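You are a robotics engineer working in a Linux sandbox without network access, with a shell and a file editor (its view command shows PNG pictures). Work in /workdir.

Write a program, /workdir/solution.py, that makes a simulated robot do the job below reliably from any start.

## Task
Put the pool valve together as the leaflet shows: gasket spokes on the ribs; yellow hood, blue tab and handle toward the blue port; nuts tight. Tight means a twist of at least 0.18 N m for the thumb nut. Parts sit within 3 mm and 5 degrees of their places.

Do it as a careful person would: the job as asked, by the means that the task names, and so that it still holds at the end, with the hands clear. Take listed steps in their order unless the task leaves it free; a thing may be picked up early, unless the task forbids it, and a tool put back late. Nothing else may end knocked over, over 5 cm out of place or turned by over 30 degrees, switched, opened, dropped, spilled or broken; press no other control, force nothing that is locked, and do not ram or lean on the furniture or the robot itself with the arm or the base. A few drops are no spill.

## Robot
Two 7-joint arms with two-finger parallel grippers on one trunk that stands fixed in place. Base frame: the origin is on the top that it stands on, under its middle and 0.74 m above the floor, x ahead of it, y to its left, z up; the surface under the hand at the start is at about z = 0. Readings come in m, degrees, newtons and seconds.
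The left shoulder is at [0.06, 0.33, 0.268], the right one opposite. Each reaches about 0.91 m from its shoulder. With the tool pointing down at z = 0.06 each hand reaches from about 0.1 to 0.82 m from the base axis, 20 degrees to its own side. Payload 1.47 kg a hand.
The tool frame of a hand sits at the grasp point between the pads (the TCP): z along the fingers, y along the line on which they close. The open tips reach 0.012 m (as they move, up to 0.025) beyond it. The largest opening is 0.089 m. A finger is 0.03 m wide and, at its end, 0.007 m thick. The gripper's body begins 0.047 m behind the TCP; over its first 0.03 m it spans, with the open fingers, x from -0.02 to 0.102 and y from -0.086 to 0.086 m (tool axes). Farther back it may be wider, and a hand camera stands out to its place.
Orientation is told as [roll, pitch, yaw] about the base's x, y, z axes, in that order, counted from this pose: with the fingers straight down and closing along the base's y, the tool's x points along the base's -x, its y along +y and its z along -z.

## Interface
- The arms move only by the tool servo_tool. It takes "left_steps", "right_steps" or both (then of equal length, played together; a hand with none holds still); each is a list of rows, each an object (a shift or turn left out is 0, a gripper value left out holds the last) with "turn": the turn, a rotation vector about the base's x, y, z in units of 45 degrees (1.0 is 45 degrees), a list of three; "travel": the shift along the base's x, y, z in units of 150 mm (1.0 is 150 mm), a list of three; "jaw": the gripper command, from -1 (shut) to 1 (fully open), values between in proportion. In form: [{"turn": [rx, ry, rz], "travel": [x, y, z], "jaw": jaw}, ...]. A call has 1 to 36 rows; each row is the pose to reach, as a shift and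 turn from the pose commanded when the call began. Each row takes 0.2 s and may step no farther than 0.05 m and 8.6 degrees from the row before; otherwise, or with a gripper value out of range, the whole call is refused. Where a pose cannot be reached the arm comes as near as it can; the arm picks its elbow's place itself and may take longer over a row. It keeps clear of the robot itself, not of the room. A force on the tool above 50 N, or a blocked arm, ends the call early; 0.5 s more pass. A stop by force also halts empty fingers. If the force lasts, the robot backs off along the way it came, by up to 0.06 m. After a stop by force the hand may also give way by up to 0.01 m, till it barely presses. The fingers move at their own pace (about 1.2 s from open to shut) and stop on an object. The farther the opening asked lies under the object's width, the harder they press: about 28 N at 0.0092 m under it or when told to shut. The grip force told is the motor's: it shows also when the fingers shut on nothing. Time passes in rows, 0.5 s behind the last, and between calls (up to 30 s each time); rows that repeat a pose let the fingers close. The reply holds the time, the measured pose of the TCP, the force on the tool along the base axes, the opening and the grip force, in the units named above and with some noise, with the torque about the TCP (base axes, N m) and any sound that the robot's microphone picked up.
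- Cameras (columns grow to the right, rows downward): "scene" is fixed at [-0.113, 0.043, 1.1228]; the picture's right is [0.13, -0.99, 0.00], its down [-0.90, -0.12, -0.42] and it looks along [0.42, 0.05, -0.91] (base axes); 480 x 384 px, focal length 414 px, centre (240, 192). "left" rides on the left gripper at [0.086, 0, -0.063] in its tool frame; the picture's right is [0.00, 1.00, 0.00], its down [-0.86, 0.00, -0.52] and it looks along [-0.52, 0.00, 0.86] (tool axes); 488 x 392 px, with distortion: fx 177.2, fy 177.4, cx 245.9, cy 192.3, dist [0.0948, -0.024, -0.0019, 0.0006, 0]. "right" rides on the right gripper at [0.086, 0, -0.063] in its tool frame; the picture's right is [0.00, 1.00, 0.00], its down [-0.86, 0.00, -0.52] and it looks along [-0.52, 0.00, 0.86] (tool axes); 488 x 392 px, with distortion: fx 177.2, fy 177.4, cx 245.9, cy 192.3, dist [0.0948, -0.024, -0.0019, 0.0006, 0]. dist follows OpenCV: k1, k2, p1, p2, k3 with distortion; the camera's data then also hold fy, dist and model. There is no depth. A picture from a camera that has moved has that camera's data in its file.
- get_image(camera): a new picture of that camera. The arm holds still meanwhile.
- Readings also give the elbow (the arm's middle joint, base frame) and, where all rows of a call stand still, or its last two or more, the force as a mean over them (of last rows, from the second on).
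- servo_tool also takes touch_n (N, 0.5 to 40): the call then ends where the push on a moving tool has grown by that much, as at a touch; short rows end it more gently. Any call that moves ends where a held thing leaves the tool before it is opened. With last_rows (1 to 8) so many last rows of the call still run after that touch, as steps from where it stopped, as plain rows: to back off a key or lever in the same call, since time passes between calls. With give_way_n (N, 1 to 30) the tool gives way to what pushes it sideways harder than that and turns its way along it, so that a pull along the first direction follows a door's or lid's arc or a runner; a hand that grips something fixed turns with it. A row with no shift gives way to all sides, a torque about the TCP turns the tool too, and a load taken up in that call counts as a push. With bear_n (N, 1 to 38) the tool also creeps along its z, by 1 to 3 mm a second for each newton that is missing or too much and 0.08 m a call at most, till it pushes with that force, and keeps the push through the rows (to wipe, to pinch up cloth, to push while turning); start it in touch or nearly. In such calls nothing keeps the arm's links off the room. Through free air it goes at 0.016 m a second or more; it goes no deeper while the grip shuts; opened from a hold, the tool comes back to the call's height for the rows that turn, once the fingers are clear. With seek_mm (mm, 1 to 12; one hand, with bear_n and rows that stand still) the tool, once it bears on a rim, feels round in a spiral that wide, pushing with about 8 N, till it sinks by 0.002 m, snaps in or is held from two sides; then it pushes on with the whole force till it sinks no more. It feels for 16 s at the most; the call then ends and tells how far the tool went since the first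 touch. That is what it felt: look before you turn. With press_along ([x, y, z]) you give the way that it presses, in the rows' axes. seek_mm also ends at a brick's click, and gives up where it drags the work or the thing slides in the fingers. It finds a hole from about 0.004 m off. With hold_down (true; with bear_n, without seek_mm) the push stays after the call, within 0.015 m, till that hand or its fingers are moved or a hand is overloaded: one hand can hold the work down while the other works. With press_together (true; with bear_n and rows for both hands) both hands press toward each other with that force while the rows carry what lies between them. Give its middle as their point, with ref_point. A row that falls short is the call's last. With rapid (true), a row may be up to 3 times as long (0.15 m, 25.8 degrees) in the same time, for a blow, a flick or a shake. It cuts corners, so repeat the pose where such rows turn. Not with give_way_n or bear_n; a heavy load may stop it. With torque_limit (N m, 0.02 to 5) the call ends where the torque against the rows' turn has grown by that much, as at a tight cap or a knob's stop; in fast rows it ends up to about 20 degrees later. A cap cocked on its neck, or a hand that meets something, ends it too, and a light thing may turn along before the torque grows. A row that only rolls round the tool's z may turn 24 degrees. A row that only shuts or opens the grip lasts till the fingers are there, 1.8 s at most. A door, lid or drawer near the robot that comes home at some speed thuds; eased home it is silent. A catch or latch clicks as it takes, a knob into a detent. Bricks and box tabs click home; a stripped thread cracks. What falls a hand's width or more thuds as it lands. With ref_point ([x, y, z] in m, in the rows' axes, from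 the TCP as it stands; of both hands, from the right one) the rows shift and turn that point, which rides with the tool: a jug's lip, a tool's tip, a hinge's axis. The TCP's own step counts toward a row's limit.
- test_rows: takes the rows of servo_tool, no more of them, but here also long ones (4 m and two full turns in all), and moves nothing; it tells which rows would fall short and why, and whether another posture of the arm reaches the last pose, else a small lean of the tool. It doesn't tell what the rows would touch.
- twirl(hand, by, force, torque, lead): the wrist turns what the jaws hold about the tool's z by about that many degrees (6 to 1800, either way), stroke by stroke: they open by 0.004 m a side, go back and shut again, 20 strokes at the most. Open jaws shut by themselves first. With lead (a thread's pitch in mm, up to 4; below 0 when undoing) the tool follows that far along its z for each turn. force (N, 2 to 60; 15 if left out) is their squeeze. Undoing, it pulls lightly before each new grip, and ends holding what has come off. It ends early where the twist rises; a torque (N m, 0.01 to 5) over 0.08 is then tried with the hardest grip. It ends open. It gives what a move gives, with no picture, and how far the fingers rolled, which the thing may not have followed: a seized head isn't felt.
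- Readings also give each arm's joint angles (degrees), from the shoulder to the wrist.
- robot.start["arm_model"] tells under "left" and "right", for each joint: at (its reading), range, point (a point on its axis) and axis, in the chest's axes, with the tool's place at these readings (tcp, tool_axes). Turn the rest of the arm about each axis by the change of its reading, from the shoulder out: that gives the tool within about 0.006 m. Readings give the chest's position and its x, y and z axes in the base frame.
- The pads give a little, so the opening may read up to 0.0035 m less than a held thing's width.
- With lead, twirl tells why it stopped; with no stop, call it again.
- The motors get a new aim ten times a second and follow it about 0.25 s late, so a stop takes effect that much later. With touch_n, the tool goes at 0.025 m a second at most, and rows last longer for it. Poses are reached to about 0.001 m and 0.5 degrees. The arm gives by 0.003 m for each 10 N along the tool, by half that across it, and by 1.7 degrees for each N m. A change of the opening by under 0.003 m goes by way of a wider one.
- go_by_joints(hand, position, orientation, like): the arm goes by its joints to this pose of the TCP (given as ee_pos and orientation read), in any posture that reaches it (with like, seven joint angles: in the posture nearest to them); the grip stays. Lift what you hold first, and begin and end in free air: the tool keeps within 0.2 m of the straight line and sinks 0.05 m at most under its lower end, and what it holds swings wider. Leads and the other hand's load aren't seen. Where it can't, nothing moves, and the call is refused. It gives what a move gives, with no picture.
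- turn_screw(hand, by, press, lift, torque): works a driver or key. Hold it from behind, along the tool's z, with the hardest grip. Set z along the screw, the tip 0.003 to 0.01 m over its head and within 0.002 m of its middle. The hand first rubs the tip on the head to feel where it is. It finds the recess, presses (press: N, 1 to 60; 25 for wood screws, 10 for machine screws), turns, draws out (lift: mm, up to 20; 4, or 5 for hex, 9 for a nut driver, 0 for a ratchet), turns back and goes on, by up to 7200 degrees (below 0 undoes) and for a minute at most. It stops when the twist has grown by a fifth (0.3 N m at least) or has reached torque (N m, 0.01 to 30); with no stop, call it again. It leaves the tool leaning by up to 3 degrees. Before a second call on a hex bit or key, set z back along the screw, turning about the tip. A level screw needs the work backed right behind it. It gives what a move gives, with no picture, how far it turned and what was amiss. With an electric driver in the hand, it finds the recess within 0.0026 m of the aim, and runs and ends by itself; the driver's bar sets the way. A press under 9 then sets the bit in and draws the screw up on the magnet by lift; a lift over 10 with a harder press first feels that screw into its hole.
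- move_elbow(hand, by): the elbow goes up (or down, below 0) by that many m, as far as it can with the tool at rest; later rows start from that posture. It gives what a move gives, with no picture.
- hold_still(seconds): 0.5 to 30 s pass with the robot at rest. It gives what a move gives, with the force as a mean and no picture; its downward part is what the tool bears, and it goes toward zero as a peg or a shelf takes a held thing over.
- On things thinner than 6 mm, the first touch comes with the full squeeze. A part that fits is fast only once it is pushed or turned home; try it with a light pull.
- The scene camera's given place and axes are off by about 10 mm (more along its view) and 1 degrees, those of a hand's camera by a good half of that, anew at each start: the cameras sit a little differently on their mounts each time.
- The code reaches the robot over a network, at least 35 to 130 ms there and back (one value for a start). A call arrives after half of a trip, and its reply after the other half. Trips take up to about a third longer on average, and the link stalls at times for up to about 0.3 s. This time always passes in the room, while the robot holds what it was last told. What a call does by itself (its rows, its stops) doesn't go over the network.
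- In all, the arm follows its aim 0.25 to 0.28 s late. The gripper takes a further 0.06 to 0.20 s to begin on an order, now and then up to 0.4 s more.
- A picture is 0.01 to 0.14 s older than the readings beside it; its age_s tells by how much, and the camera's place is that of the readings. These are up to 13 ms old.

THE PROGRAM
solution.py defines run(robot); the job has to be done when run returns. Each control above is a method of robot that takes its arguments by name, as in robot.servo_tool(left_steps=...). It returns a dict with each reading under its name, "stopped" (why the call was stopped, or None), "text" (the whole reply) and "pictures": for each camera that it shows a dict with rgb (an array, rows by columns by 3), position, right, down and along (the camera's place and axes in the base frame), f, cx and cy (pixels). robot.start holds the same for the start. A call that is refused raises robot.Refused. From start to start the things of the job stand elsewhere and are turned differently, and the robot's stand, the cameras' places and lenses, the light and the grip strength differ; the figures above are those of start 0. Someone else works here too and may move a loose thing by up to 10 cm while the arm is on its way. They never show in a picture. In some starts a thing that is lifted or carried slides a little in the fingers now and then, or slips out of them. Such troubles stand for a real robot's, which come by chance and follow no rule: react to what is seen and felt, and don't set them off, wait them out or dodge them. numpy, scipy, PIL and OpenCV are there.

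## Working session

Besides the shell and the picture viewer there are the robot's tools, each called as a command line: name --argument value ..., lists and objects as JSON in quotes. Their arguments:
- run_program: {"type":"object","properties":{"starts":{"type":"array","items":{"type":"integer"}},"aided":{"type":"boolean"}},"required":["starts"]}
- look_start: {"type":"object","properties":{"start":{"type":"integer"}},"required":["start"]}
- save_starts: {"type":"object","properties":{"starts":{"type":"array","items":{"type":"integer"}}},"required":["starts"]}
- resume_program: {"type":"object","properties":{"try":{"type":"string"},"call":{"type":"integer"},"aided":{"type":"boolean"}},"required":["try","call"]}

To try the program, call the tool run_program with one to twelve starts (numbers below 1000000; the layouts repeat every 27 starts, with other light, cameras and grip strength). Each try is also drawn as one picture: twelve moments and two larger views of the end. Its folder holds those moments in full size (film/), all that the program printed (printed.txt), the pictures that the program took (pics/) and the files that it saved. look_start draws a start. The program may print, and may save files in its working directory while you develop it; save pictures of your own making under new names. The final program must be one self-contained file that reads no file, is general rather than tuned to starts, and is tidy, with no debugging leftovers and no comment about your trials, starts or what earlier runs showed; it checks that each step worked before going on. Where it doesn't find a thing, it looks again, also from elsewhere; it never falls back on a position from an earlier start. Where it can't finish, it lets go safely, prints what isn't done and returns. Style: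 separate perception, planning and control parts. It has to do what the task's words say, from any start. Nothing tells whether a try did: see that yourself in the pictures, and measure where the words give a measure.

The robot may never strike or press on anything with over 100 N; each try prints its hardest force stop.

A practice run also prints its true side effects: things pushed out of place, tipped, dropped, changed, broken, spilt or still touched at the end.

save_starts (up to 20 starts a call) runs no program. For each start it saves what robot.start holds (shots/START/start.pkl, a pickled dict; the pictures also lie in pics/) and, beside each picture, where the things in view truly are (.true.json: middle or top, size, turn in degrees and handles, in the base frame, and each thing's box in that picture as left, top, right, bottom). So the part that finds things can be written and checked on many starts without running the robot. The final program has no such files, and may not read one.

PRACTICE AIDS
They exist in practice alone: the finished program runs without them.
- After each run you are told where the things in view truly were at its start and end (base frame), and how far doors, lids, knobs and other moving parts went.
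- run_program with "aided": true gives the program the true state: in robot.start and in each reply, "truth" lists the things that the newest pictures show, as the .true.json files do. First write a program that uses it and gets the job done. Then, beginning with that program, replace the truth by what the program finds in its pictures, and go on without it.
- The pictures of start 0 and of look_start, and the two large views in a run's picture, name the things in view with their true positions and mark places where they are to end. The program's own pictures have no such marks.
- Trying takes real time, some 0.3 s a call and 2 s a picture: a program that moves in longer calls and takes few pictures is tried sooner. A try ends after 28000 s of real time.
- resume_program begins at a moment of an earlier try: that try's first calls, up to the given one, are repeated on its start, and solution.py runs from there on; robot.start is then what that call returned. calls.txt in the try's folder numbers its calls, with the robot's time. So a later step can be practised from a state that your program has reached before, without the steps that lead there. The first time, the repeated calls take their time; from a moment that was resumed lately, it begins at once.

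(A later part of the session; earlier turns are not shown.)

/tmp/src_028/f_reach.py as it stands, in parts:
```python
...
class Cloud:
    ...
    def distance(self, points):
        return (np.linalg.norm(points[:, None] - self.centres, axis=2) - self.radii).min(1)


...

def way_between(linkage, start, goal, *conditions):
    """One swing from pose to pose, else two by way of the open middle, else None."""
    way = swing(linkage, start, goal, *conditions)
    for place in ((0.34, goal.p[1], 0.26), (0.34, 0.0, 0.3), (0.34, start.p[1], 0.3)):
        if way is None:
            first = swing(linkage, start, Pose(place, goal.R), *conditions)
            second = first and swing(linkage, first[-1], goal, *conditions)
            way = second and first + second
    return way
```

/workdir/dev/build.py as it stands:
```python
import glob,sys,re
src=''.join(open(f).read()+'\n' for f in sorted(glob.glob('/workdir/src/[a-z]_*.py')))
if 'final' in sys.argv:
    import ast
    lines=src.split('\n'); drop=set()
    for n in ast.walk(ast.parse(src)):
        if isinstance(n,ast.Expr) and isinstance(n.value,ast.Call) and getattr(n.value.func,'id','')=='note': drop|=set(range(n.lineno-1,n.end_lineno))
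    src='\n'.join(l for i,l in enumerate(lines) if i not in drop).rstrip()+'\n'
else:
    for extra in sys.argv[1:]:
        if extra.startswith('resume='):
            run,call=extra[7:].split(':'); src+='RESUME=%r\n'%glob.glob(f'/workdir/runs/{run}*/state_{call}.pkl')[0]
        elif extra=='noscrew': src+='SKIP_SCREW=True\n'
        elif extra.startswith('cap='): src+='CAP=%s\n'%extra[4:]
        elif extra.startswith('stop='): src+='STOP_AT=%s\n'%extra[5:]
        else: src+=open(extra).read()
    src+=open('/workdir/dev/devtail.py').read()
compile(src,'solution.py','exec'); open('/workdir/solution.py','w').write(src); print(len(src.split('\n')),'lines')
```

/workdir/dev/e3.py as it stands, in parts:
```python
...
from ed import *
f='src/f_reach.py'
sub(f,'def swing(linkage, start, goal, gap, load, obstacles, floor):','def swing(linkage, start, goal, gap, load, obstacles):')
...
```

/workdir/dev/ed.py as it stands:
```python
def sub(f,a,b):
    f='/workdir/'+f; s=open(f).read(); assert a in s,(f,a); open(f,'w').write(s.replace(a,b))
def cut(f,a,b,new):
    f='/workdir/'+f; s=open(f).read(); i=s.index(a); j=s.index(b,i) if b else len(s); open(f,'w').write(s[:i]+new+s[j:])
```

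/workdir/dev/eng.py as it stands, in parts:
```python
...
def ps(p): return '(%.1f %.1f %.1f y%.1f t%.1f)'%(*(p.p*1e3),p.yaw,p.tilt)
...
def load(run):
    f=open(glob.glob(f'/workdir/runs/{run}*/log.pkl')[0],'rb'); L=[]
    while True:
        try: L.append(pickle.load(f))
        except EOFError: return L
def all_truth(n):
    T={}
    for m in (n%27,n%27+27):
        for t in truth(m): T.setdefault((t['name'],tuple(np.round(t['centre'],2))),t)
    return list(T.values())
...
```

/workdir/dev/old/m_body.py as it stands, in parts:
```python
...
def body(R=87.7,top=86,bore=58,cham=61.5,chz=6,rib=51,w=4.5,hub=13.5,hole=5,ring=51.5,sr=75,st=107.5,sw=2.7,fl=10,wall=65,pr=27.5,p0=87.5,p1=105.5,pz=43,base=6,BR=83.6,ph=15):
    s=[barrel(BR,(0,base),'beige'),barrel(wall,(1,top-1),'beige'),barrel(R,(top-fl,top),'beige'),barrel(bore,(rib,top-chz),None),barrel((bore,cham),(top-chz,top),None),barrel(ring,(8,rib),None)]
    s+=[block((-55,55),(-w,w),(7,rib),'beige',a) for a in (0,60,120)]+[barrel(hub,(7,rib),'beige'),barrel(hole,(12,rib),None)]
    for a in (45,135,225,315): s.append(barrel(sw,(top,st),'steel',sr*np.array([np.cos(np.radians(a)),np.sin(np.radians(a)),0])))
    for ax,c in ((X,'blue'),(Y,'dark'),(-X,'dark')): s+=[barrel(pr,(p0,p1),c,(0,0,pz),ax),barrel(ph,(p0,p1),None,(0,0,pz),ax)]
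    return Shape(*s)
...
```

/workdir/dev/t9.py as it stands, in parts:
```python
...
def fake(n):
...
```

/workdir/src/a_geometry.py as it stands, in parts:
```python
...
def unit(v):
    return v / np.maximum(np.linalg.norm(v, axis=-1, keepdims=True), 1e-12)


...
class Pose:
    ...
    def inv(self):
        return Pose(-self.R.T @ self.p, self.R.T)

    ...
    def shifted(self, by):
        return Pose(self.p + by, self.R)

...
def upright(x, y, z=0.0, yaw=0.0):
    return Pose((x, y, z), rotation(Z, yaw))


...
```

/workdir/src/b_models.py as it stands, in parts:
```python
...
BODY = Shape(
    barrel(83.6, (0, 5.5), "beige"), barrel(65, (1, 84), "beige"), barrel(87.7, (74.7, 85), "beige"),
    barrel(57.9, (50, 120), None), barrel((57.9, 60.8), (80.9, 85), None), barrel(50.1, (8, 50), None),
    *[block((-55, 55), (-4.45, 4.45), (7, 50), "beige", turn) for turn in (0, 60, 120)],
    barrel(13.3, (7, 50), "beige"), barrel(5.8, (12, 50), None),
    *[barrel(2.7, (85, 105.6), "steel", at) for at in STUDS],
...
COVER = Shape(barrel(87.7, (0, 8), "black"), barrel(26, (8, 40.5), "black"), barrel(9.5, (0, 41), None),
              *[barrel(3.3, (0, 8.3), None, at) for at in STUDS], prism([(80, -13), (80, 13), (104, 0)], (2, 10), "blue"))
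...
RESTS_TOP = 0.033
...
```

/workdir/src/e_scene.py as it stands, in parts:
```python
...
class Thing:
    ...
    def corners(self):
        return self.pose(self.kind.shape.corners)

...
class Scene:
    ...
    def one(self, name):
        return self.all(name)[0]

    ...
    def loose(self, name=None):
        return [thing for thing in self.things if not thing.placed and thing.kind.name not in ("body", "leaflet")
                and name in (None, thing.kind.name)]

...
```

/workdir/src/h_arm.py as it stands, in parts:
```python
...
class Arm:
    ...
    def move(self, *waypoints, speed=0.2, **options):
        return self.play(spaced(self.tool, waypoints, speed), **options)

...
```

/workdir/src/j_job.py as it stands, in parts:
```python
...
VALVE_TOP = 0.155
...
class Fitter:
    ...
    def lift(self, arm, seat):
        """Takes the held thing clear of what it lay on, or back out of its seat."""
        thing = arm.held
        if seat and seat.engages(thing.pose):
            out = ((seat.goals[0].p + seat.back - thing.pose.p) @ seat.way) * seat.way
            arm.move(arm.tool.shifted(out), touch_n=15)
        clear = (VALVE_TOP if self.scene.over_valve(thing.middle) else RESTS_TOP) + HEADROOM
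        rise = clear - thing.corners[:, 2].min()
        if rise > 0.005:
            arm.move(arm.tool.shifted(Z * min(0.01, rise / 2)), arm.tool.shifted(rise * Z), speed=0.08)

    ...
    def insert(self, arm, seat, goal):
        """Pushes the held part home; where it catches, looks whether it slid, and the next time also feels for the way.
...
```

```bash
cd /workdir && cat dev/t9.py; cat src/a_geometry.py | sed -n 1,221p
```

```text
from eng import *
import sys
LOUD[0]=False
def fake(n):
    S=pickle.load(open(f'/workdir/shots/{n}/start.pkl','rb'))
    class R: start=S
    F=Fitter(R); sc=F.scene; T=all_truth(n)
    B=json.load(open('/workdir/dev/bodies.json')).get(str(n))
    if not B: return None
    sc.things.append(Thing(KINDS['body'],upright(B[0],B[1],0,-90)))
    wood=np.zeros(table_grid(WORK_AREA,MAP_STEP).shape[:2],bool); G=table_grid(WORK_AREA,MAP_STEP)
    for t in T:
        k=NAMES.get(t['name']); c=np.array(t['centre'])
        if not k:
            loc=(G-c)@rotation(Z,t['yaw']); wood|=(abs(loc[...,0])<t['size'][0]/2)&(abs(loc[...,1])<t['size'][1]/2); continue
        Rm=rotation(Z,t['yaw'])
        if k=='rotor': Rm=rotation((1,n%3-1,0),t['tilt'])@Rm
        if k=='handle': Rm=Rm@(ON_SIDE if n%2 else ON_SIDE.T) if t['tilt']>60 else Rm@rotation(Y,-t['tilt'])
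        if k=='pin': Rm=Rm@ON_SIDE
        if k=='leaflet': Rm=Rm
        sc.things.append(Thing(KINDS[k],Pose(c-Rm@KINDS[k].shape.middle,Rm)))
    tb=sc.table=Table.__new__(Table); lo,hi=B[1]-0.66,B[1]+0.66; tb.span=(max(lo,-0.84),min(hi,0.84))
    tb.sides=ConvexHull([(0,tb.span[0]),(0,tb.span[1]),(0.74,tb.span[0]),(0.74,tb.span[1])]).equations
    tb.rest_distances=tb.clutter_distances=distance_map(wood)
    sc.fence_in(); return F
if __name__=='__main__':
  for n in [int(a) for a in sys.argv[1:]] or range(27):
    F=fake(n)
    if not F: print(n,'no body'); continue
    sc=F.scene; out=[]; t0=time.time()
    for seat in seats_on(sc.one('body').pose):
        L=sc.loose(seat.kind.name)
        if not L: out.append(seat.kind.name[:3]+':?'); continue
        th=min(L,key=lambda t:np.linalg.norm(t.middle-seat.pose.p)); t1=time.time()
        rid=sc.riders(th)
        r=F.place.routes(th,seat); p=r.best_pick({a:0 for a in F.arms})
        if p is None: s='NONE'
        else:
            leg=r.next_leg(*p); tool=th.pose@p[1].tool
            s='%s%s%.0f/%.1f'%(p[0].side[0],'' if leg.seat else 'H' if leg.taken else 'T',180-tool.tilt,leg.cost)
        out.append('%s:%s%s%s'%(seat.kind.name[:3],s,'+rider' if rid else '','(%.0fs)'%(time.time()-t1) if time.time()-t1>2 else ''))
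        th.pose=seat.pose; th.placed=True
    print(n,' '.join(out),flush=True)
import re
from contextlib import suppress
from functools import cached_property, lru_cache, partial
from itertools import product
from operator import itemgetter

import cv2
import numpy as np
from scipy.linalg import block_diag
from scipy.ndimage import maximum_filter
from scipy.spatial import ConvexHull
from scipy.spatial.transform import Rotation, Slerp

# ======================================================================================
# Geometry: poses and solids
# ======================================================================================

MM = 0.001
X, Y, Z = np.eye(3)
by_score = itemgetter(0)


def unit(v):
    return v / np.maximum(np.linalg.norm(v, axis=-1, keepdims=True), 1e-12)


def rotation(axis, degrees):
    return Rotation.from_rotvec(unit(np.asarray(axis, float)) * np.radians(degrees)).as_matrix()


def turn_between(a, b):
    """Rotation vector in degrees that takes the orientation a to b."""
    return Rotation.from_matrix(b @ a.T).as_rotvec(degrees=True)


def angle_between(a, b):
    return np.degrees(np.arctan2(np.linalg.norm(np.cross(a, b)), np.dot(a, b)))


def wrap(degrees, period=360.0):
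    return (degrees + period / 2) % period - period / 2


class Pose:
    """A rigid placement; `a @ b` chains two, and `a(points)` maps points."""

    def __init__(self, p=(0, 0, 0), R=np.eye(3)):
        self.p, self.R = np.array(p, float), np.array(R, float)

    def __matmul__(self, other):
        return Pose(self(other.p), self.R @ other.R)

    def __call__(self, points):
        return np.asarray(points) @ self.R.T + self.p

    @property
    def inv(self):
        return Pose(-self.R.T @ self.p, self.R.T)

    @property
    def yaw(self):
        return np.degrees(np.arctan2(self.R[1, 0], self.R[0, 0]))

    @property
    def tilt(self):
        return angle_between(self.R[:, 2], Z)

    def apart(self, other):
        """How far another pose is from this one, in m and degrees."""
        return np.linalg.norm(other.p - self.p), np.linalg.norm(turn_between(self.R, other.R))

    def shifted(self, by):
        return Pose(self.p + by, self.R)

    def turned(self, R, about=None):
        about = self.p if about is None else about
        return Pose(about + R @ (self.p - about), R @ self.R)

    def nudged(self, step):
        """Shifted by step[:3] and turned about its own origin by step[3:] (radians)."""
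        return Pose(self.p + step[:3], Rotation.from_rotvec(step[3:]).as_matrix() @ self.R)


def upright(x, y, z=0.0, yaw=0.0):
    return Pose((x, y, z), rotation(Z, yaw))


class Solid:
    """A convex piece of a shape, given in mm; a colour of None cuts it away."""

    def __init__(self, corners, colour, lines=None, barrel=None):
        self.corners, self.colour, self.barrel = np.asarray(corners, float) * MM, colour, barrel
        hull = ConvexHull(self.corners)
        keep = np.unique(hull.equations.round(6), axis=0, return_index=True)[1]
        self.planes = hull.equations[keep]
        self.lines = self.creases(hull) if lines is None else lines

    def creases(self, hull):
        lines = []
        for i, face in enumerate(hull.simplices):
            for j in hull.neighbors[i]:
                if j > i and hull.equations[i, :3] @ hull.equations[j, :3] < 0.97:
                    a, b = self.corners[np.intersect1d(face, hull.simplices[j])]
                    count = max(2, int(np.linalg.norm(b - a) / (2.5 * MM)))
                    along = (np.arange(count)[:, None] + 0.5) / count
                    lines.append((a + along * (b - a), np.tile(unit(b - a), (count, 1))))
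        return lines


def block(x, y, z, colour, yaw=0.0):
    return Solid(np.array([(a, b, c) for a in x for b in y for c in z]) @ rotation(Z, yaw).T, colour)


def prism(outline, z, colour):
    return Solid([(a, b, c) for a, b in outline for c in z], colour)


def barrel(radius, z, colour, at=(0, 0, 0), axis=Z):
    """A cylinder, or with two radii a cone, from z[0] to z[1] along an axis through `at`."""
    radii, at, axis = np.broadcast_to(radius, 2), np.asarray(at, float), np.asarray(axis, float)
    u = unit(np.cross(axis, Z if abs(axis[2]) < 0.9 else Y))

    def ring(count):
        a = np.linspace(0, 2 * np.pi, count, endpoint=False)[:, None]
        return np.cos(a) * u + np.sin(a) * np.cross(axis, u)

    sides = 12 if radii.max() < 6 else 24 if radii.max() < 30 else 48
    grow = 1 / np.cos(np.pi / sides) if colour is None else 1
    corners = [at + h * axis + r * grow * ring(sides) for r, h in zip(radii, z)]
    rim = ring(sides * 2)
    lines = [((at + h * axis + r * rim) * MM, np.cross(axis, rim)) for r, h in zip(radii, z)]
    ends = [(at + h * axis) * MM for h in z]
    return Solid(np.vstack(corners), colour, lines, (ends, radii * MM, axis))


class Shape:
    """Solids added and cut away in order, with the edges that a camera can see on them."""

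    def __init__(self, *solids):
        self.solids = solids
        self.planes = np.vstack([s.planes for s in solids]).astype(np.float32)
        sizes = [len(s.planes) for s in solids]
        self.firsts = np.cumsum([0] + sizes[:-1])
        self.filled = np.array([s.colour is not None for s in solids])
        self.inward = np.repeat(np.where(self.filled, 1, -1), sizes).astype(np.float32)
        self.corners = np.vstack([s.corners for s in solids if s.colour])
        self.middle = (self.corners.min(0) + self.corners.max(0)) / 2
        self.radius = np.linalg.norm(self.corners - self.middle, axis=1).max()
        self.small = self.radius < 0.03

    def distance(self, points):
        """A lower bound of the distance to the surface, negative inside."""
        heights = self.planes[:, :3] @ np.asarray(points, np.float32).T + self.planes[:, 3:]
        result = np.full(len(points), np.inf)
        for first, solid in zip(self.firsts, self.solids):
            d = heights[first:first + len(solid.planes)].max(0)
            result = np.minimum(result, d) if solid.colour else np.maximum(result, -d)
        return result

    def cast(self, eye, rays, shrink=0.0):
        """Per ray the multiple of it at which it first meets the shape, and the solid met."""
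        height = (self.planes[:, :3] @ eye + self.planes[:, 3] + shrink * self.inward).astype(np.float32)
        slope = np.asarray(rays, np.float32) @ self.planes[:, :3].T
        slope[slope == 0] = 1e-12
        cross = -height / slope
        enter = np.maximum.reduceat(np.where(slope < 0, cross, -1e9), self.firsts, axis=1)
        leave = np.minimum.reduceat(np.where(slope > 0, cross, 1e9), self.firsts, axis=1)
        probe = np.where(self.filled, enter, leave) + 1e-5
        owner = np.full(probe.shape, -1)
        for k in range(len(self.solids)):
            within = (enter[:, k, None] < probe) & (probe < leave[:, k, None])
            owner[within] = k if self.filled[k] else -1
        probe[(owner < 0) | (probe < 0)] = np.inf
        rows, first = np.arange(len(probe)), probe.argmin(1)
        return probe[rows, first], np.where(np.isfinite(probe[rows, first]), owner[rows, first], -1)

    def is_crease(self, points, tangents):
        side = unit(np.cross(tangents, (0.31, 0.53, 0.79)))
        a = np.linspace(0, 2 * np.pi, 24, endpoint=False)[:, None, None]
        around = points + 0.9 * MM * (np.cos(a) * side + np.sin(a) * np.cross(tangents, side))
        filled = (self.distance(around.reshape(-1, 3)) < 0).reshape(24, -1).mean(0)
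        return (filled > 0.04) & (filled < 0.41) | (filled > 0.66) & (filled < 0.88)

    @cached_property
    def edges(self):
        points, tangents = (np.vstack(v) for v in zip(*[l for s in self.solids for l in s.lines]))
        keep = self.is_crease(points, tangents)
        return points[keep], tangents[keep]

    @cached_property
    def inner(self):
        """Some points spread through the material."""
        points = np.random.default_rng(0).uniform(self.corners.min(0), self.corners.max(0), (3000, 3))
        return points[self.distance(points) < 0][:150]

    def outline(self, eye):
        """Points and tangents of the creases and of the barrels' sides as seen from `eye`."""
        sides = [line for s in self.solids if s.barrel and s.colour for line in barrel_sides(*s.barrel, eye)]
        if not sides:
            return self.edges
        points, tangents = (np.vstack(v) for v in zip(*sides))
        keep = np.abs(self.distance(points)) < 0.4 * MM
        return np.vstack([self.edges[0], points[keep]]), np.vstack([self.edges[1], tangents[keep]])


def barrel_sides(ends, radii, axis, eye):
    """The two lines along which a barrel's wall turns away from the eye."""
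    length = np.linalg.norm(ends[1] - ends[0])
    up = (eye - ends[0]) @ axis
    out = eye - ends[0] - up * axis
    cosine = (radii[0] + (radii[1] - radii[0]) * up / length) / max(np.linalg.norm(out), 1e-9)
    count = int(length / (2 * MM))
    if abs(cosine) >= 1 or count < 2:
        return []
    along, lines = (np.arange(count)[:, None] + 0.5) / count, []
    for sign in (1, -1):
        radial = cosine * unit(out) + sign * np.sqrt(1 - cosine ** 2) * np.cross(axis, unit(out))
        a, b = ends[0] + radii[0] * radial, ends[1] + radii[1] * radial
        lines.append((a + along * (b - a), np.tile(unit(b - a), (count, 1))))
    return lines
```

```bash
cd /workdir && cat > /tmp/e1.py <<'E'
import sys; sys.path.insert(0,'/workdir/dev')
from ed import *
sub('src/f_reach.py','''def way_between(''','''def out_from_under(points, body):
    """The shift along the table after which these points can rise past the flange and the ports of the valve."""
    away = unit((points.mean(0) - body.p) * (1, 1, 0))
    column = np.vstack([points + height * Z for height in np.arange(0.004, 0.09, 0.005)])
    shifts = (far * away for far in np.arange(0, 0.08, 0.005))
    return next((shift for shift in shifts if BODY.distance(body.inv(column + shift)).min() > 0.004), 0 * away)


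def way_between(''')
sub('src/j_job.py','''        clear = (VALVE_TOP''','''        elif thing.corners[:, 2].min() < RESTS_TOP:
            aside = out_from_under(thing.corners, self.scene.one("body").pose)
            if aside.any():
                arm.move(arm.tool.shifted(aside + 0.004 * Z), speed=0.04)
        clear = (VALVE_TOP''')
E
python3 /tmp/e1.py; cat > dev/t88.py <<'E'
from t9 import *
for n in range(27):
    F=fake(n)
    if not F: continue
    b=F.scene.one('body').pose
    for t in F.scene.loose():
        t0=time.time(); s=out_from_under(t.corners,b)
        if s.any(): print(n,t.kind.name,s*1e3,time.time()-t0)
E
cd dev && OPENBLAS_NUM_THREADS=1 python3 t88.py; OPENBLAS_NUM_THREADS=1 timeout 500 python3 t9.py 3 26 25
```

```text
5 handle [ 4.62 -1.91  0.  ] 0.0005407333374023438
7 spring [4.85 1.22 0.  ] 0.0007441043853759766
16 cover [-1.62 -9.87  0.  ] 0.002889871597290039
21 cover [  0.26 -10.     0.  ] 0.0022122859954833984
22 washer [9.66 2.6  0.  ] 0.0009148120880126953
22 cover [-3.45 -3.62  0.  ] 0.0015158653259277344
26 cover [-1.22 -9.92  0.  ] 0.0030260086059570312
3 gas:l0/1.0 rot:r16/0.4 was:l0/0.7 spr:l0/0.0 cov:l0/0.0 nut:r7/0.2 nut:r0/0.3 nut:r0/0.0 nut:r0/0.6 han:l0/0.2 pin:r18/1.9
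26 gas:r0/1.0 rot:l16/0.3 was:l0/1.0(3s) spr:l0/0.4 cov:l0/0.4 nut:r0/0.0 nut:l0/0.6 nut:r0/0.0 nut:l15/0.4 han:lH0/3.4(2s) pin:r18/1.4
25 gas:l0/1.0 rot:l16/0.0 was:r7/0.7 spr:l0/0.0 cov:l0/0.0 nut:r28/0.7 nut:r15/0.4 nut:r0/0.0 nut:r0/0.3 han:r0/0.2 pin:r18/1.5
```

```bash
cd /workdir/dev && cat > /tmp/t.py <<'E'
import sys; sys.path.insert(0,'/workdir/dev')
from t9 import *
print(out_from_under(upright(.317,-.2198,0,-105.4)(COVER.corners),upright(.3401,-.05,0,-90.3)))
F=fake(25); print([(t.kind.name,ps(t.pose)) for t in F.scene.things])
print([(t['name'],t['centre']) for t in all_truth(25)])
L=load('030_start106'); print([(t['name'],t['centre']) for t in L[0][2]['truth']['things']] if isinstance(L[0][2]['truth'],dict) else [(t['name'],t['centre']) for t in L[0][2]['truth']])
E
OPENBLAS_NUM_THREADS=1 python3 /tmp/t.py
```

```text
[-0.   -0.03  0.  ]
[('body', '(340.0 0.0 0.0 y-90.0 t0.0)'), ('gasket', '(482.0 295.0 0.0 y-81.0 t0.0)'), ('rotor', '(174.0 38.2 17.1 y-62.1 t16.0)'), ('washer', '(479.0 18.0 0.0 y0.0 t0.0)'), ('spring', '(475.0 80.0 0.0 y0.0 t0.0)'), ('cover', '(317.1 -220.1 0.8 y-105.0 t0.0)'), ('handle', '(514.8 -199.8 33.9 y-86.0 t0.0)'), ('pin', '(448.7 -439.6 18.0 y-80.0 t90.0)'), ('nut', '(169.0 -447.0 0.5 y0.0 t0.0)'), ('nut', '(220.0 -524.0 0.5 y0.0 t0.0)'), ('nut', '(158.0 -373.0 0.5 y0.0 t0.0)'), ('nut', '(613.0 -465.0 0.5 y0.0 t0.0)'), ('leaflet', '(661.0 -22.0 0.5 y-92.0 t0.0)')]
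[('spoked gasket', [0.482, 0.295, 0.004]), ('valve rotor', [0.174, 0.028, 0.052]), ('thrust washer', [0.479, 0.018, 0.003]), ('valve spring', [0.475, 0.08, 0.012]), ('valve cover', [0.315, -0.228, 0.021]), ('valve handle', [0.518, -0.246, 0.03]), ('handle pin', [0.441, -0.441, 0.018]), ('thumb nut', [0.169, -0.447, 0.009]), ('thumb nut', [0.22, -0.524, 0.009]), ('thumb nut', [0.158, -0.373, 0.009]), ('thumb nut', [0.613, -0.465, 0.009]), ('gasket rest', [0.34, 0.16, 0.006]), ('leaflet', [0.661, -0.022, 0.133])]
[('spoked gasket', [0.482, 0.295, 0.004]), ('valve rotor', [0.174, 0.028, 0.052]), ('thrust washer', [0.479, 0.018, 0.003]), ('valve spring', [0.475, 0.08, 0.012]), ('valve cover', [0.315, -0.228, 0.021]), ('valve handle', [0.518, -0.246, 0.03]), ('handle pin', [0.441, -0.441, 0.018]), ('thumb nut', [0.169, -0.447, 0.009]), ('thumb nut', [0.22, -0.524, 0.009]), ('thumb nut', [0.158, -0.373, 0.009]), ('thumb nut', [0.613, -0.465, 0.009]), ('leaflet', [0.661, -0.022, 0.133]), ('handle rest', [0.515, -0.2, 0.017]), ('gasket rest', [0.34, 0.16, 0.006])]
```

```bash
cd /workdir && python3 dev/build.py cap=600
```

```text
2349 lines
```

run_program --starts '[115,116,117,118,119,120,121,122,123,133,134,138]' --aided true

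```text
start 115: the program ran to its end; ended at 914 s after 467 calls; force stops 0; side effects: none; picture: runs/031_start115/film.png
truly, at the start (base frame, m): spoked gasket middle [0.433, 0.044, 0.011], turned -76.0 degrees; valve rotor middle [0.514, 0.31, 0.052], turned -52.0 degrees; thrust washer middle [0.099, 0.073, 0.003], turned 120.0 degrees; valve spring middle [0.463, -0.069, 0.012], turned -39.0 degrees; valve cover middle [0.275, -0.343, 0.021], turned 92.0 degrees; valve handle middle [0.193, 0.011, 0.013], turned -98.0 degrees; handle pin middle [0.466, -0.513, 0.018], turned -111.0 degrees; thumb nut middle [0.36, -0.478, 0.009], turned 23.0 degrees; thumb nut middle [0.172, -0.514, 0.009], turned 123.0 degrees; thumb nut middle [0.415, -0.61, 0.009], turned 57.0 degrees; thumb nut middle [0.576, -0.355, 0.009], turned -152.0 degrees; pin holder middle [0.466, -0.513, 0.009], turned -111.0 degrees; handle rest middle [0.48, -0.274, 0.017], turned -90.0 degrees; gasket rest middle [0.34, 0.11, 0.006], turned -90.0 degrees
truly, at the end (base frame, m): valve rotor middle [0.341, -0.1, 0.097], turned -90.0 degrees; valve cover middle [0.341, -0.109, 0.106], turned -90.0 degrees; valve handle middle [0.341, -0.146, 0.123], turned -90.0 degrees; handle pin middle [0.336, -0.1, 0.138], turned -91.0 degrees; thumb nut middle [0.287, -0.047, 0.101], turned 78.0 degrees; thumb nut middle [0.393, -0.047, 0.101], turned -154.0 degrees; thumb nut middle [0.287, -0.153, 0.101], turned 109.0 degrees; thumb nut middle [0.393, -0.153, 0.101], turned -150.0 degrees; gasket rest middle [0.34, 0.11, 0.006], turned -90.0 degrees; handle rest middle [0.48, -0.274, 0.017], turned -90.0 degrees; leaflet middle [0.686, -0.101, 0.133], turned -90.0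 degrees
The valve is assembled.
END clock 914 real 1420

start 116: the program ran to its end; ended at 952 s after 482 calls; force stops 0; side effects: none; picture: runs/031_start116/film.png
truly, at the start (base frame, m): spoked gasket middle [0.346, 0.283, 0.016], turned 45.0 degrees; valve rotor middle [0.517, 0.468, 0.052], turned 72.0 degrees; thrust washer middle [0.236, 0.308, 0.003], turned 169.0 degrees; valve spring middle [0.475, 0.109, 0.012], turned -61.0 degrees; valve cover middle [0.337, -0.121, 0.021], turned 89.0 degrees; valve handle middle [0.52, -0.153, 0.013], turned 174.0 degrees; handle pin middle [0.485, -0.252, 0.018], turned -69.0 degrees; thumb nut middle [0.183, 0.131, 0.009], turned -76.0 degrees; thumb nut middle [0.562, -0.262, 0.009], turned -112.0 degrees; thumb nut middle [0.46, 0.03, 0.009], turned -96.0 degrees; thumb nut middle [0.142, -0.158, 0.009], turned 7.0 degrees; pin holder middle [0.485, -0.252, 0.009], turned -69.0 degrees; handle rest middle [0.48, -0.074, 0.017], turned -90.0 degrees; gasket rest middle [0.385, 0.296, 0.006], turned -72.0 degrees; leaflet middle [0.681, 0.11, 0.133], turned -91.0 degrees
truly, at the end (base frame, m): valve rotor middle [0.34, 0.1, 0.097], turned -91.0 degrees; valve cover middle [0.339, 0.091, 0.106], turned -90.0 degrees; valve handle middle [0.34, 0.054, 0.123], turned -91.0 degrees; handle pin middle [0.335, 0.1, 0.139], turned -91.0 degrees; thumb nut middle [0.287, 0.153, 0.101], turned -98.0 degrees; thumb nut middle [0.287, 0.047, 0.101], turned -81.0 degrees; thumb nut middle [0.393, 0.047, 0.101], turned -123.0 degrees; thumb nut middle [0.393, 0.153, 0.101], turned 18.0 degrees; gasket rest middle [0.385, 0.297, 0.006], turned -73.0 degrees; handle rest middle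 [0.48, -0.074, 0.017], turned -90.0 degrees; leaflet middle [0.681, 0.11, 0.133], turned -91.0 degrees
Setback: the fingers missed the nut.
The valve is assembled.
END clock 952 real 1474

start 117: the program ran to its end; ended at 959 s after 504 calls; force stops 0; side effects: none; picture: runs/031_start117/film.png
truly, at the start (base frame, m): spoked gasket middle [0.444, 0.309, 0.004], turned 157.0 degrees; valve rotor middle [0.394, 0.497, 0.053], turned -162.0 degrees; thrust washer middle [0.441, 0.06, 0.003], turned -154.0 degrees; valve spring middle [0.45, 0.139, 0.012], turned -13.0 degrees; valve cover middle [0.223, -0.171, 0.021], turned 90.0 degrees; valve handle middle [0.43, -0.14, 0.03], turned -81.0 degrees; handle pin middle [0.386, -0.262, 0.018], turned -101.0 degrees; thumb nut middle [0.176, -0.036, 0.009], turned 77.0 degrees; thumb nut middle [0.267, -0.421, 0.009], turned 153.0 degrees; thumb nut middle [0.238, -0.002, 0.009], turned -79.0 degrees; thumb nut middle [0.464, -0.261, 0.009], turned -33.0 degrees; pin holder middle [0.386, -0.262, 0.009], turned -101.0 degrees; handle rest middle [0.423, -0.094, 0.017], turned -81.0 degrees; leaflet middle [0.635, 0.067, 0.133], turned -90.0 degrees
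truly, at the end (base frame, m): valve rotor middle [0.291, 0.1, 0.097], turned -90.0 degrees; valve cover middle [0.29, 0.091, 0.106], turned -90.0 degrees; valve handle middle [0.291, 0.054, 0.123], turned -90.0 degrees; handle pin middle [0.286, 0.1, 0.138], turned -88.0 degrees; thumb nut middle [0.237, 0.153, 0.101], turned 97.0 degrees; thumb nut middle [0.237, 0.047, 0.101], turned -139.0 degrees; thumb nut middle [0.343, 0.047, 0.101], turned 1.0 degrees; thumb nut middle [0.343, 0.153, 0.101], turned 17.0 degrees; gasket rest middle [0.29, 0.31, 0.006], turned -90.0 degrees; handle rest middle [0.423, -0.094, 0.017], turned -81.0 degrees; leaflet middle [0.635, 0.067, 0.133], turned -90.0 degrees
Setback: the rotor did not go in.
Setback: the handle did not go in.
The valve is assembled.
END clock 959 real 1637

start 118: the program ran to its end; ended at 994 s after 501 calls; force stops 0; side effects: none; picture: runs/031_start118/film.png
truly, at the start (base frame, m): spoked gasket middle [0.428, 0.125, 0.004], turned -171.0 degrees; thrust washer middle [0.48, 0.278, 0.003], turned -77.0 degrees; valve cover middle [0.253, -0.258, 0.021], turned 79.0 degrees; valve handle middle [0.453, -0.301, 0.013], turned 175.0 degrees; handle pin middle [0.421, -0.383, 0.018], turned -94.0 degrees; thumb nut middle [0.496, -0.377, 0.009], turned 47.0 degrees; thumb nut middle [0.337, -0.45, 0.009], turned -56.0 degrees; thumb nut middle [0.204, -0.471, 0.009], turned -152.0 degrees; thumb nut middle [0.434, -0.489, 0.009], turned -100.0 degrees; pin holder middle [0.421, -0.383, 0.009], turned -94.0 degrees; leaflet middle [0.639, -0.037, 0.133], turned -92.0 degrees; handle rest middle [0.43, -0.224, 0.017], turned -90.0 degrees; gasket rest middle [0.29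, 0.16, 0.006], turned -90.0 degrees; rotor rest middle [0.164, 0.214, 0.011], turned -73.0 degrees
truly, at the end (base frame, m): valve rotor middle [0.291, -0.05, 0.097], turned -90.0 degrees; valve cover middle [0.29, -0.059, 0.106], turned -90.0 degrees; valve handle middle [0.292, -0.096, 0.123], turned -90.0 degrees; handle pin middle [0.286, -0.05, 0.138], turned -90.0 degrees; thumb nut middle [0.343, -0.103, 0.101], turned 76.0 degrees; thumb nut middle [0.237, 0.003, 0.101], turned 13.0 degrees; thumb nut middle [0.237, -0.103, 0.101], turned -86.0 degrees; thumb nut middle [0.343, 0.003, 0.101], turned -47.0 degrees; gasket rest middle [0.29, 0.16, 0.006], turned -90.0 degrees; handle rest middle [0.43, -0.224, 0.017], turned -90.0 degrees; rotor rest middle [0.164, 0.214, 0.011], turned -73.0 degrees; leaflet middle [0.639, -0.037, 0.133], turned -92.0 degrees
Setback: the left arm has no clear way.
Setback: the left arm has no clear way.
Setback: the cover did not go in.
Setback: the fingers missed the nut.
Setback: the fingers missed the handle.
The valve is assembled.
END clock 994 real 1549

start 119: the program ran to its end; ended at 911 s after 487 calls; force stops 0; side effects: none; picture: runs/031_start119/film.png
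truly, at the start (base frame, m): spoked gasket middle [0.395, -0.008, 0.01], turned -5.0 degrees; valve rotor middle [0.231, 0.211, 0.052], turned -49.0 degrees; thrust washer middle [0.427, -0.164, 0.003], turned 11.0 degrees; valve spring middle [0.182, -0.068, 0.012], turned 92.0 degrees; valve cover middle [0.074, -0.488, 0.021], turned 176.0 degrees; valve handle middle [0.45, -0.256, 0.022], turned -148.0 degrees; handle pin middle [0.392, -0.525, 0.018], turned -81.0 degrees; thumb nut middle [0.19, -0.362, 0.009], turned -84.0 degrees; thumb nut middle [0.107, -0.627, 0.009], turned 57.0 degrees; thumb nut middle [0.485, -0.39, 0.009], turned 161.0 degrees; thumb nut middle [0.299, -0.453, 0.009], turned 40.0 degrees; gasket rest middle [0.29, -0.04, 0.006], turned -90.0 degrees; leaflet middle [0.631, -0.246, 0.133], turned -93.0 degrees; rotor rest middle [0.165, 0.137, 0.011], turned -114.0 degrees
truly, at the end (base frame, m): spoked gasket middle [0.29, -0.25, 0.054], turned -30.0 degrees; valve rotor middle [0.291, -0.25, 0.097], turned -90.0 degrees; thrust washer middle [0.291, -0.25, 0.081], turned -3.0 degrees; valve spring middle [0.292, -0.251, 0.096], turned 96.0 degrees; valve cover middle [0.291, -0.259, 0.106], turned -90.0 degrees; valve handle middle [0.292, -0.295, 0.123], turned -90.0 degrees; handle pin middle [0.286, -0.249, 0.138], turned -92.0 degrees; thumb nut middle [0.237, -0.197, 0.101], turned -15.0 degrees; thumb nut middle [0.237, -0.303, 0.101], turned 127.0 degrees; thumb nut middle [0.343, -0.197, 0.101], turned -59.0 degrees; thumb nut middle [0.343, -0.303, 0.101], turned 44.0 degrees; gasket rest middle [0.29, -0.04, 0.006], turned -90.0 degrees; handle rest middle [0.43, -0.424, 0.017], turned -90.0 degrees; leaflet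 middle [0.631, -0.246, 0.133], turned -93.0 degrees; pin holder middle [0.392, -0.524, 0.009], turned -82.0 degrees
Setback: the cover slipped out of the fingers.
Setback: the nut did not go in.
The valve is assembled.
END clock 911 real 1470

start 120: the program ran to its end; ended at 1392 s after 723 calls; force stops 0; side effects: none; picture: runs/031_start120/film.png
truly, at the start (base frame, m): spoked gasket middle [0.493, 0.212, 0.004], turned -122.0 degrees; valve rotor middle [0.476, 0.406, 0.052], turned 142.0 degrees; thrust washer middle [0.201, 0.303, 0.003], turned -122.0 degrees; valve spring middle [0.139, 0.202, 0.012], turned 43.0 degrees; valve cover middle [0.243, -0.147, 0.021], turned 27.0 degrees; valve handle middle [0.541, -0.16, 0.013], turned 179.0 degrees; handle pin middle [0.492, -0.241, 0.018], turned -106.0 degrees; thumb nut middle [0.271, -0.414, 0.009], turned -31.0 degrees; thumb nut middle [0.374, -0.298, 0.009], turned 87.0 degrees; thumb nut middle [0.428, 0.039, 0.009], turned 96.0 degrees; thumb nut middle [0.274, -0.341, 0.009], turned 6.0 degrees; handle rest middle [0.48, -0.074, 0.017], turned -90.0 degrees; gasket rest middle [0.34, 0.31, 0.006], turned -90.0 degrees; leaflet middle [0.694, 0.103, 0.133], turned -91.0 degrees; pin holder middle [0.492, -0.241, 0.009], turned -106.0 degrees
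truly, at the end (base frame, m): valve rotor middle [0.34, 0.1, 0.097], turned -90.0 degrees; valve cover middle [0.34, 0.092, 0.106], turned -90.0 degrees; valve handle middle [0.341, 0.053, 0.123], turned -90.0 degrees; handle pin middle [0.335, 0.099, 0.138], turned 89.0 degrees; thumb nut middle [0.393, 0.153, 0.101], turned 18.0 degrees; thumb nut middle [0.287, 0.153, 0.101], turned 126.0 degrees; thumb nut middle [0.393, 0.047, 0.101], turned 97.0 degrees; thumb nut middle [0.287, 0.047, 0.101], turned 114.0 degrees; gasket rest middle [0.34, 0.31, 0.006], turned -90.0 degrees; handle rest middle [0.48, -0.074, 0.017], turned -90.0 degrees; leaflet middle [0.694, 0.103, 0.133], turned -91.0 degrees
Setback: the nut slipped out of the fingers.
Setback: the fingers missed the handle.
Setback: the pin slipped out of the fingers.
Setback: the pin slipped out of the fingers.
The valve is assembled.
END clock 1392 real 2117

start 121: the program ran to its end; ended at 982 s after 524 calls; force stops 0; side effects: none; picture: runs/031_start121/film.png
truly, at the start (base frame, m): spoked gasket middle [0.289, 0.389, 0.013], turned -63.0 degrees; valve rotor middle [0.51, 0.52, 0.052], turned 1.0 degrees; thrust washer middle [0.535, 0.067, 0.003], turned 176.0 degrees; valve spring middle [0.445, 0.348, 0.012], turned 46.0 degrees; valve cover middle [0.193, -0.056, 0.021], turned -152.0 degrees; valve handle middle [0.382, -0.222, 0.013], turned -84.0 degrees; handle pin middle [0.531, -0.164, 0.018], turned -75.0 degrees; thumb nut middle [0.466, -0.263, 0.009], turned 7.0 degrees; thumb nut middle [0.407, -0.349, 0.009], turned -22.0 degrees; thumb nut middle [0.258, -0.257, 0.009], turned -80.0 degrees; thumb nut middle [0.308, -0.276, 0.009],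 turned 152.0 degrees; handle rest middle [0.48, 0.026, 0.017], turned -90.0 degrees; leaflet middle [0.679, 0.2, 0.133], turned -90.0 degrees; pin holder middle [0.531, -0.164, 0.009], turned -75.0 degrees; gasket rest middle [0.34, 0.41, 0.006], turned -90.0 degrees
truly, at the end (base frame, m): valve rotor middle [0.34, 0.2, 0.097], turned -90.0 degrees; valve cover middle [0.339, 0.191, 0.106], turned -90.0 degrees; valve handle middle [0.341, 0.154, 0.123], turned -90.0 degrees; handle pin middle [0.335, 0.2, 0.138], turned -89.0 degrees; thumb nut middle [0.393, 0.147, 0.101], turned 29.0 degrees; thumb nut middle [0.287, 0.147, 0.101], turned 9.0 degrees; thumb nut middle [0.287, 0.253, 0.101], turned -131.0 degrees; thumb nut middle [0.393, 0.253, 0.101], turned 166.0 degrees; gasket rest middle [0.34, 0.41, 0.006], turned -90.0 degrees; handle rest middle [0.48, 0.026, 0.017], turned -90.0 degrees; leaflet middle [0.679, 0.2, 0.133], turned -90.0 degrees
Setback: the nut did not go in.
Setback: the nut did not go in.
Setback: the nut did not go in.
The valve is assembled.
END clock 982 real 1634

start 122: the program ran to its end; ended at 1056 s after 571 calls; force stops 0; side effects: none; picture: runs/031_start122/film.png
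truly, at the start (base frame, m): spoked gasket middle [0.372, 0.414, 0.016], turned 161.0 degrees; valve rotor middle [0.543, 0.548, 0.052], turned 92.0 degrees; thrust washer middle [0.214, 0.267, 0.003], turned -146.0 degrees; valve spring middle [0.5, 0.381, 0.012], turned -162.0 degrees; valve cover middle [0.203, -0.022, 0.021], turned 105.0 degrees; valve handle middle [0.482, 0.171, 0.013], turned 62.0 degrees; handle pin middle [0.381, -0.11, 0.018], turned -103.0 degrees; thumb nut middle [0.457, -0.089, 0.009], turned 132.0 degrees; thumb nut middle [0.164, -0.261, 0.009], turned 77.0 degrees; thumb nut middle [0.191, -0.182, 0.009], turned -35.0 degrees; thumb nut middle [0.351, -0.263, 0.009], turned 30.0 degrees; pin holder middle [0.381, -0.11, 0.009], turned -103.0 degrees; handle rest middle [0.48, 0.026, 0.017], turned -90.0 degrees; leaflet middle [0.683, 0.215, 0.133], turned -89.0 degrees
truly, at the end (base frame, m): valve rotor middle [0.34, 0.2, 0.097], turned -90.0 degrees; valve cover middle [0.339, 0.192, 0.106], turned -90.0 degrees; valve handle middle [0.341, 0.155, 0.123], turned -90.0 degrees; handle pin middle [0.335, 0.2, 0.138], turned -90.0 degrees; thumb nut middle [0.393, 0.147, 0.101], turned 120.0 degrees; thumb nut middle [0.287, 0.147, 0.101], turned 99.0 degrees; thumb nut middle [0.287, 0.253, 0.101], turned -111.0 degrees; thumb nut middle [0.393, 0.253, 0.101], turned 51.0 degrees; gasket rest middle [0.34, 0.41, 0.006], turned -90.0 degrees; handle rest middle [0.48, 0.026, 0.017], turned -90.0 degrees; leaflet middle [0.683, 0.215, 0.133], turned -89.0 degrees; pin holder middle [0.38, -0.11, 0.009], turned -102.0 degrees
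Setback: the fingers missed the washer.
Setback: the fingers missed the washer.
Setback: the nut did not go in.
Setback: the nut did not go in.
Setback: the handle did not go in.
The valve is assembled.
END clock 1056 real 1694

start 123: the program ran to its end; ended at 920 s after 452 calls; force stops 0; side effects: none; picture: runs/031_start123/film.png
truly, at the start (base frame, m): spoked gasket middle [0.484, 0.267, 0.008], turned -38.0 degrees; valve rotor middle [0.235, 0.575, 0.052], turned -90.0 degrees; thrust washer middle [0.437, 0.255, 0.003], turned 42.0 degrees; valve spring middle [0.477, 0.471, 0.012], turned 47.0 degrees; valve cover middle [0.335, -0.135, 0.021], turned 90.0 degrees; valve handle middle [0.573, -0.214, 0.013], turned -111.0 degrees; handle pin middle [0.394, -0.297, 0.018], turned -109.0 degrees; thumb nut middle [0.441, -0.01, 0.009], turned 174.0 degrees; thumb nut middle [0.403, -0.389, 0.009], turned -66.0 degrees; thumb nut middle [0.166, -0.329, 0.009], turned -104.0 degrees; thumb nut middle [0.2, -0.012, 0.009], turned 89.0 degrees; leaflet middle [0.685, 0.09, 0.133], turned -91.0 degrees; handle rest middle [0.48, -0.074, 0.017], turned -90.0 degrees; gasket rest middle [0.34, 0.31, 0.006], turned -90.0 degrees; pin holder middle [0.394, -0.297, 0.009], turned -109.0 degrees; rotor rest middle [0.34, 0.46, 0.011], turned -90.0 degrees
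truly, at the end (base frame, m): valve rotor middle [0.34, 0.1, 0.097], turned -90.0 degrees; valve cover middle [0.34, 0.092, 0.106], turned -90.0 degrees; valve handle middle [0.341, 0.054, 0.123], turned -90.0 degrees; handle pin middle [0.335, 0.1, 0.138], turned -89.0 degrees; thumb nut middle [0.393, 0.047, 0.101], turned 151.0 degrees; thumb nut middle [0.287, 0.047, 0.101], turned -13.0 degrees; thumb nut middle [0.393, 0.153, 0.101], turned -7.0 degrees; thumb nut middle [0.287, 0.153, 0.101], turned 97.0 degrees; gasket rest middle [0.34, 0.31, 0.006], turned -90.0 degrees; handle rest middle [0.48, -0.074, 0.017], turned -90.0 degrees; leaflet middle [0.685, 0.09, 0.133], turned -91.0 degrees
Setback: the nut did not go in.
Setback: the handle did not go in.
The valve is assembled.
END clock 920 real 1453

start 133: the program ran to its end; ended at 924 s after 463 calls; force stops 0; side effects: none; picture: runs/031_start133/film.png
truly, at the start (base frame, m): spoked gasket middle [0.482, 0.295, 0.004], turned -81.0 degrees; valve rotor middle [0.174, 0.028, 0.052], turned -63.0 degrees; thrust washer middle [0.479, 0.018, 0.003], turned -91.0 degrees; valve spring middle [0.475, 0.08, 0.012], turned 54.0 degrees; valve cover middle [0.315, -0.228, 0.021], turned -105.0 degrees; valve handle middle [0.518, -0.245, 0.03], turned -86.0 degrees; handle pin middle [0.441, -0.441, 0.018], turned -80.0 degrees; thumb nut middle [0.169, -0.447, 0.009], turned 84.0 degrees; thumb nut middle [0.22, -0.524, 0.009], turned -131.0 degrees; thumb nut middle [0.158, -0.373, 0.009], turned -105.0 degrees; thumb nut middle [0.613, -0.464, 0.009], turned -160.0 degrees; leaflet middle [0.661, -0.022, 0.133], turned -92.0 degrees; handle rest middle [0.515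, -0.2, 0.017], turned -86.0 degrees; gasket rest middle [0.34, 0.16, 0.006], turned -90.0 degrees
truly, at the end (base frame, m): valve rotor middle [0.34, -0.05, 0.097], turned -90.0 degrees; valve cover middle [0.339, -0.058, 0.106], turned -90.0 degrees; valve handle middle [0.341, -0.096, 0.123], turned -90.0 degrees; handle pin middle [0.335, -0.05, 0.138], turned -91.0 degrees; thumb nut middle [0.287, 0.003, 0.101], turned 142.0 degrees; thumb nut middle [0.287, -0.103, 0.101], turned -45.0 degrees; thumb nut middle [0.393, -0.103, 0.101], turned 162.0 degrees; thumb nut middle [0.393, 0.003, 0.101], turned -122.0 degrees; gasket rest middle [0.34, 0.16, 0.006], turned -90.0 degrees; handle rest middle [0.515, -0.2, 0.017], turned -86.0 degrees; leaflet middle [0.661, -0.022, 0.133], turned -92.0 degrees
Setback: the nut slipped out of the fingers.
Setback: the nut slipped out of the fingers.
Setback: the nut slipped out of the fingers.
The valve is assembled.
END clock 924 real 1399

start 134: the program ran to its end; ended at 941 s after 508 calls; force stops 0; side effects: none; picture: runs/031_start134/film.png
truly, at the start (base frame, m): spoked gasket middle [0.295, 0.3, 0.016], turned 11.0 degrees; valve rotor middle [0.194, 0.54, 0.052], turned -91.0 degrees; thrust washer middle [0.459, 0.316, 0.003], turned 56.0 degrees; valve spring middle [0.329, 0.481, 0.012], turned 8.0 degrees; valve cover middle [0.312, -0.09, 0.021], turned -176.0 degrees; valve handle middle [0.475, 0.191, 0.013], turned 162.0 degrees; handle pin middle [0.346, -0.333, 0.018], turned -64.0 degrees; thumb nut middle [0.517, -0.166, 0.009], turned -47.0 degrees; thumb nut middle [0.253, -0.342, 0.009], turned 153.0 degrees; thumb nut middle [0.369, -0.231, 0.009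], turned -162.0 degrees; thumb nut middle [0.593, -0.17, 0.009], turned 58.0 degrees; handle rest middle [0.48, -0.074, 0.017], turned -90.0 degrees; pin holder middle [0.346, -0.333, 0.009], turned -64.0 degrees; gasket rest middle [0.34, 0.31, 0.006], turned -90.0 degrees; leaflet middle [0.679, 0.1, 0.133], turned -90.0 degrees
truly, at the end (base frame, m): valve rotor middle [0.34, 0.101, 0.097], turned -90.0 degrees; valve cover middle [0.339, 0.092, 0.106], turned -90.0 degrees; valve handle middle [0.341, 0.055, 0.123], turned -90.0 degrees; handle pin middle [0.335, 0.101, 0.138], turned -91.0 degrees; thumb nut middle [0.393, 0.047, 0.101], turned -42.0 degrees; thumb nut middle [0.287, 0.047, 0.101], turned 35.0 degrees; thumb nut middle [0.287, 0.153, 0.101], turned -163.0 degrees; thumb nut middle [0.393, 0.153, 0.101], turned 63.0 degrees; gasket rest middle [0.34, 0.31, 0.006], turned -90.0 degrees; handle rest middle [0.48, -0.074, 0.017], turned -90.0 degrees; leaflet middle [0.679, 0.1, 0.133], turned -90.0 degrees
The valve is assembled.
END clock 941 real 1582

start 138: the program ran to its end; ended at 911 s after 495 calls; force stops 0; side effects: none; picture: runs/031_start138/film.png
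truly, at the start (base frame, m): spoked gasket middle [0.462, 0.06, 0.004], turned -4.0 degrees; valve rotor middle [0.182, 0.127, 0.052], turned -38.0 degrees; thrust washer middle [0.518, 0.259, 0.003], turned 148.0 degrees; valve spring middle [0.218, -0.021, 0.012], turned 17.0 degrees; valve cover middle [0.305, -0.311, 0.021], turned -108.0 degrees; valve handle middle [0.484, -0.197, 0.03], turned -104.0 degrees; handle pin middle [0.543, -0.468, 0.018], turned -70.0 degrees; thumb nut middle [0.375, -0.584, 0.009], turned 127.0 degrees; thumb nut middle [0.356, -0.476, 0.009], turned -144.0 degrees; thumb nut middle [0.554, -0.57, 0.009], turned -164.0 degrees; thumb nut middle [0.601, -0.323, 0.009], turned -106.0 degrees; handle rest middle [0.495, -0.152, 0.017], turned -104.0 degrees; gasket rest middle [0.34, 0.11, 0.006], turned -90.0 degrees; leaflet middle [0.661, -0.061, 0.133], turned -96.0 degrees; pin holder middle [0.543, -0.468, 0.009], turned -70.0 degrees; rotor rest middle [0.231, 0.229, 0.011], turned -79.0 degrees
truly, at the end (base frame, m): valve rotor middle [0.341, -0.1, 0.097], turned -90.0 degrees; valve cover middle [0.34, -0.109, 0.106], turned -90.0 degrees; valve handle middle [0.342, -0.146, 0.123], turned -89.0 degrees; handle pin middle [0.336, -0.1, 0.138], turned -90.0 degrees; thumb nut middle [0.393, -0.047, 0.101], turned 166.0 degrees; thumb nut middle [0.287, -0.047, 0.101], turned -89.0 degrees; thumb nut middle [0.287, -0.153, 0.101], turned -128.0 degrees; thumb nut middle [0.393, -0.153, 0.101], turned 33.0 degrees; handle rest middle [0.495, -0.152, 0.017], turned -104.0 degrees; gasket rest middle [0.34, 0.11, 0.006], turned -90.0 degrees; leaflet middle [0.661, -0.061, 0.133], turned -96.0 degrees
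Setback: the gasket did not go in.
Setback: the washer did not go in.
The valve is assembled.
END clock 912 real 1502
```

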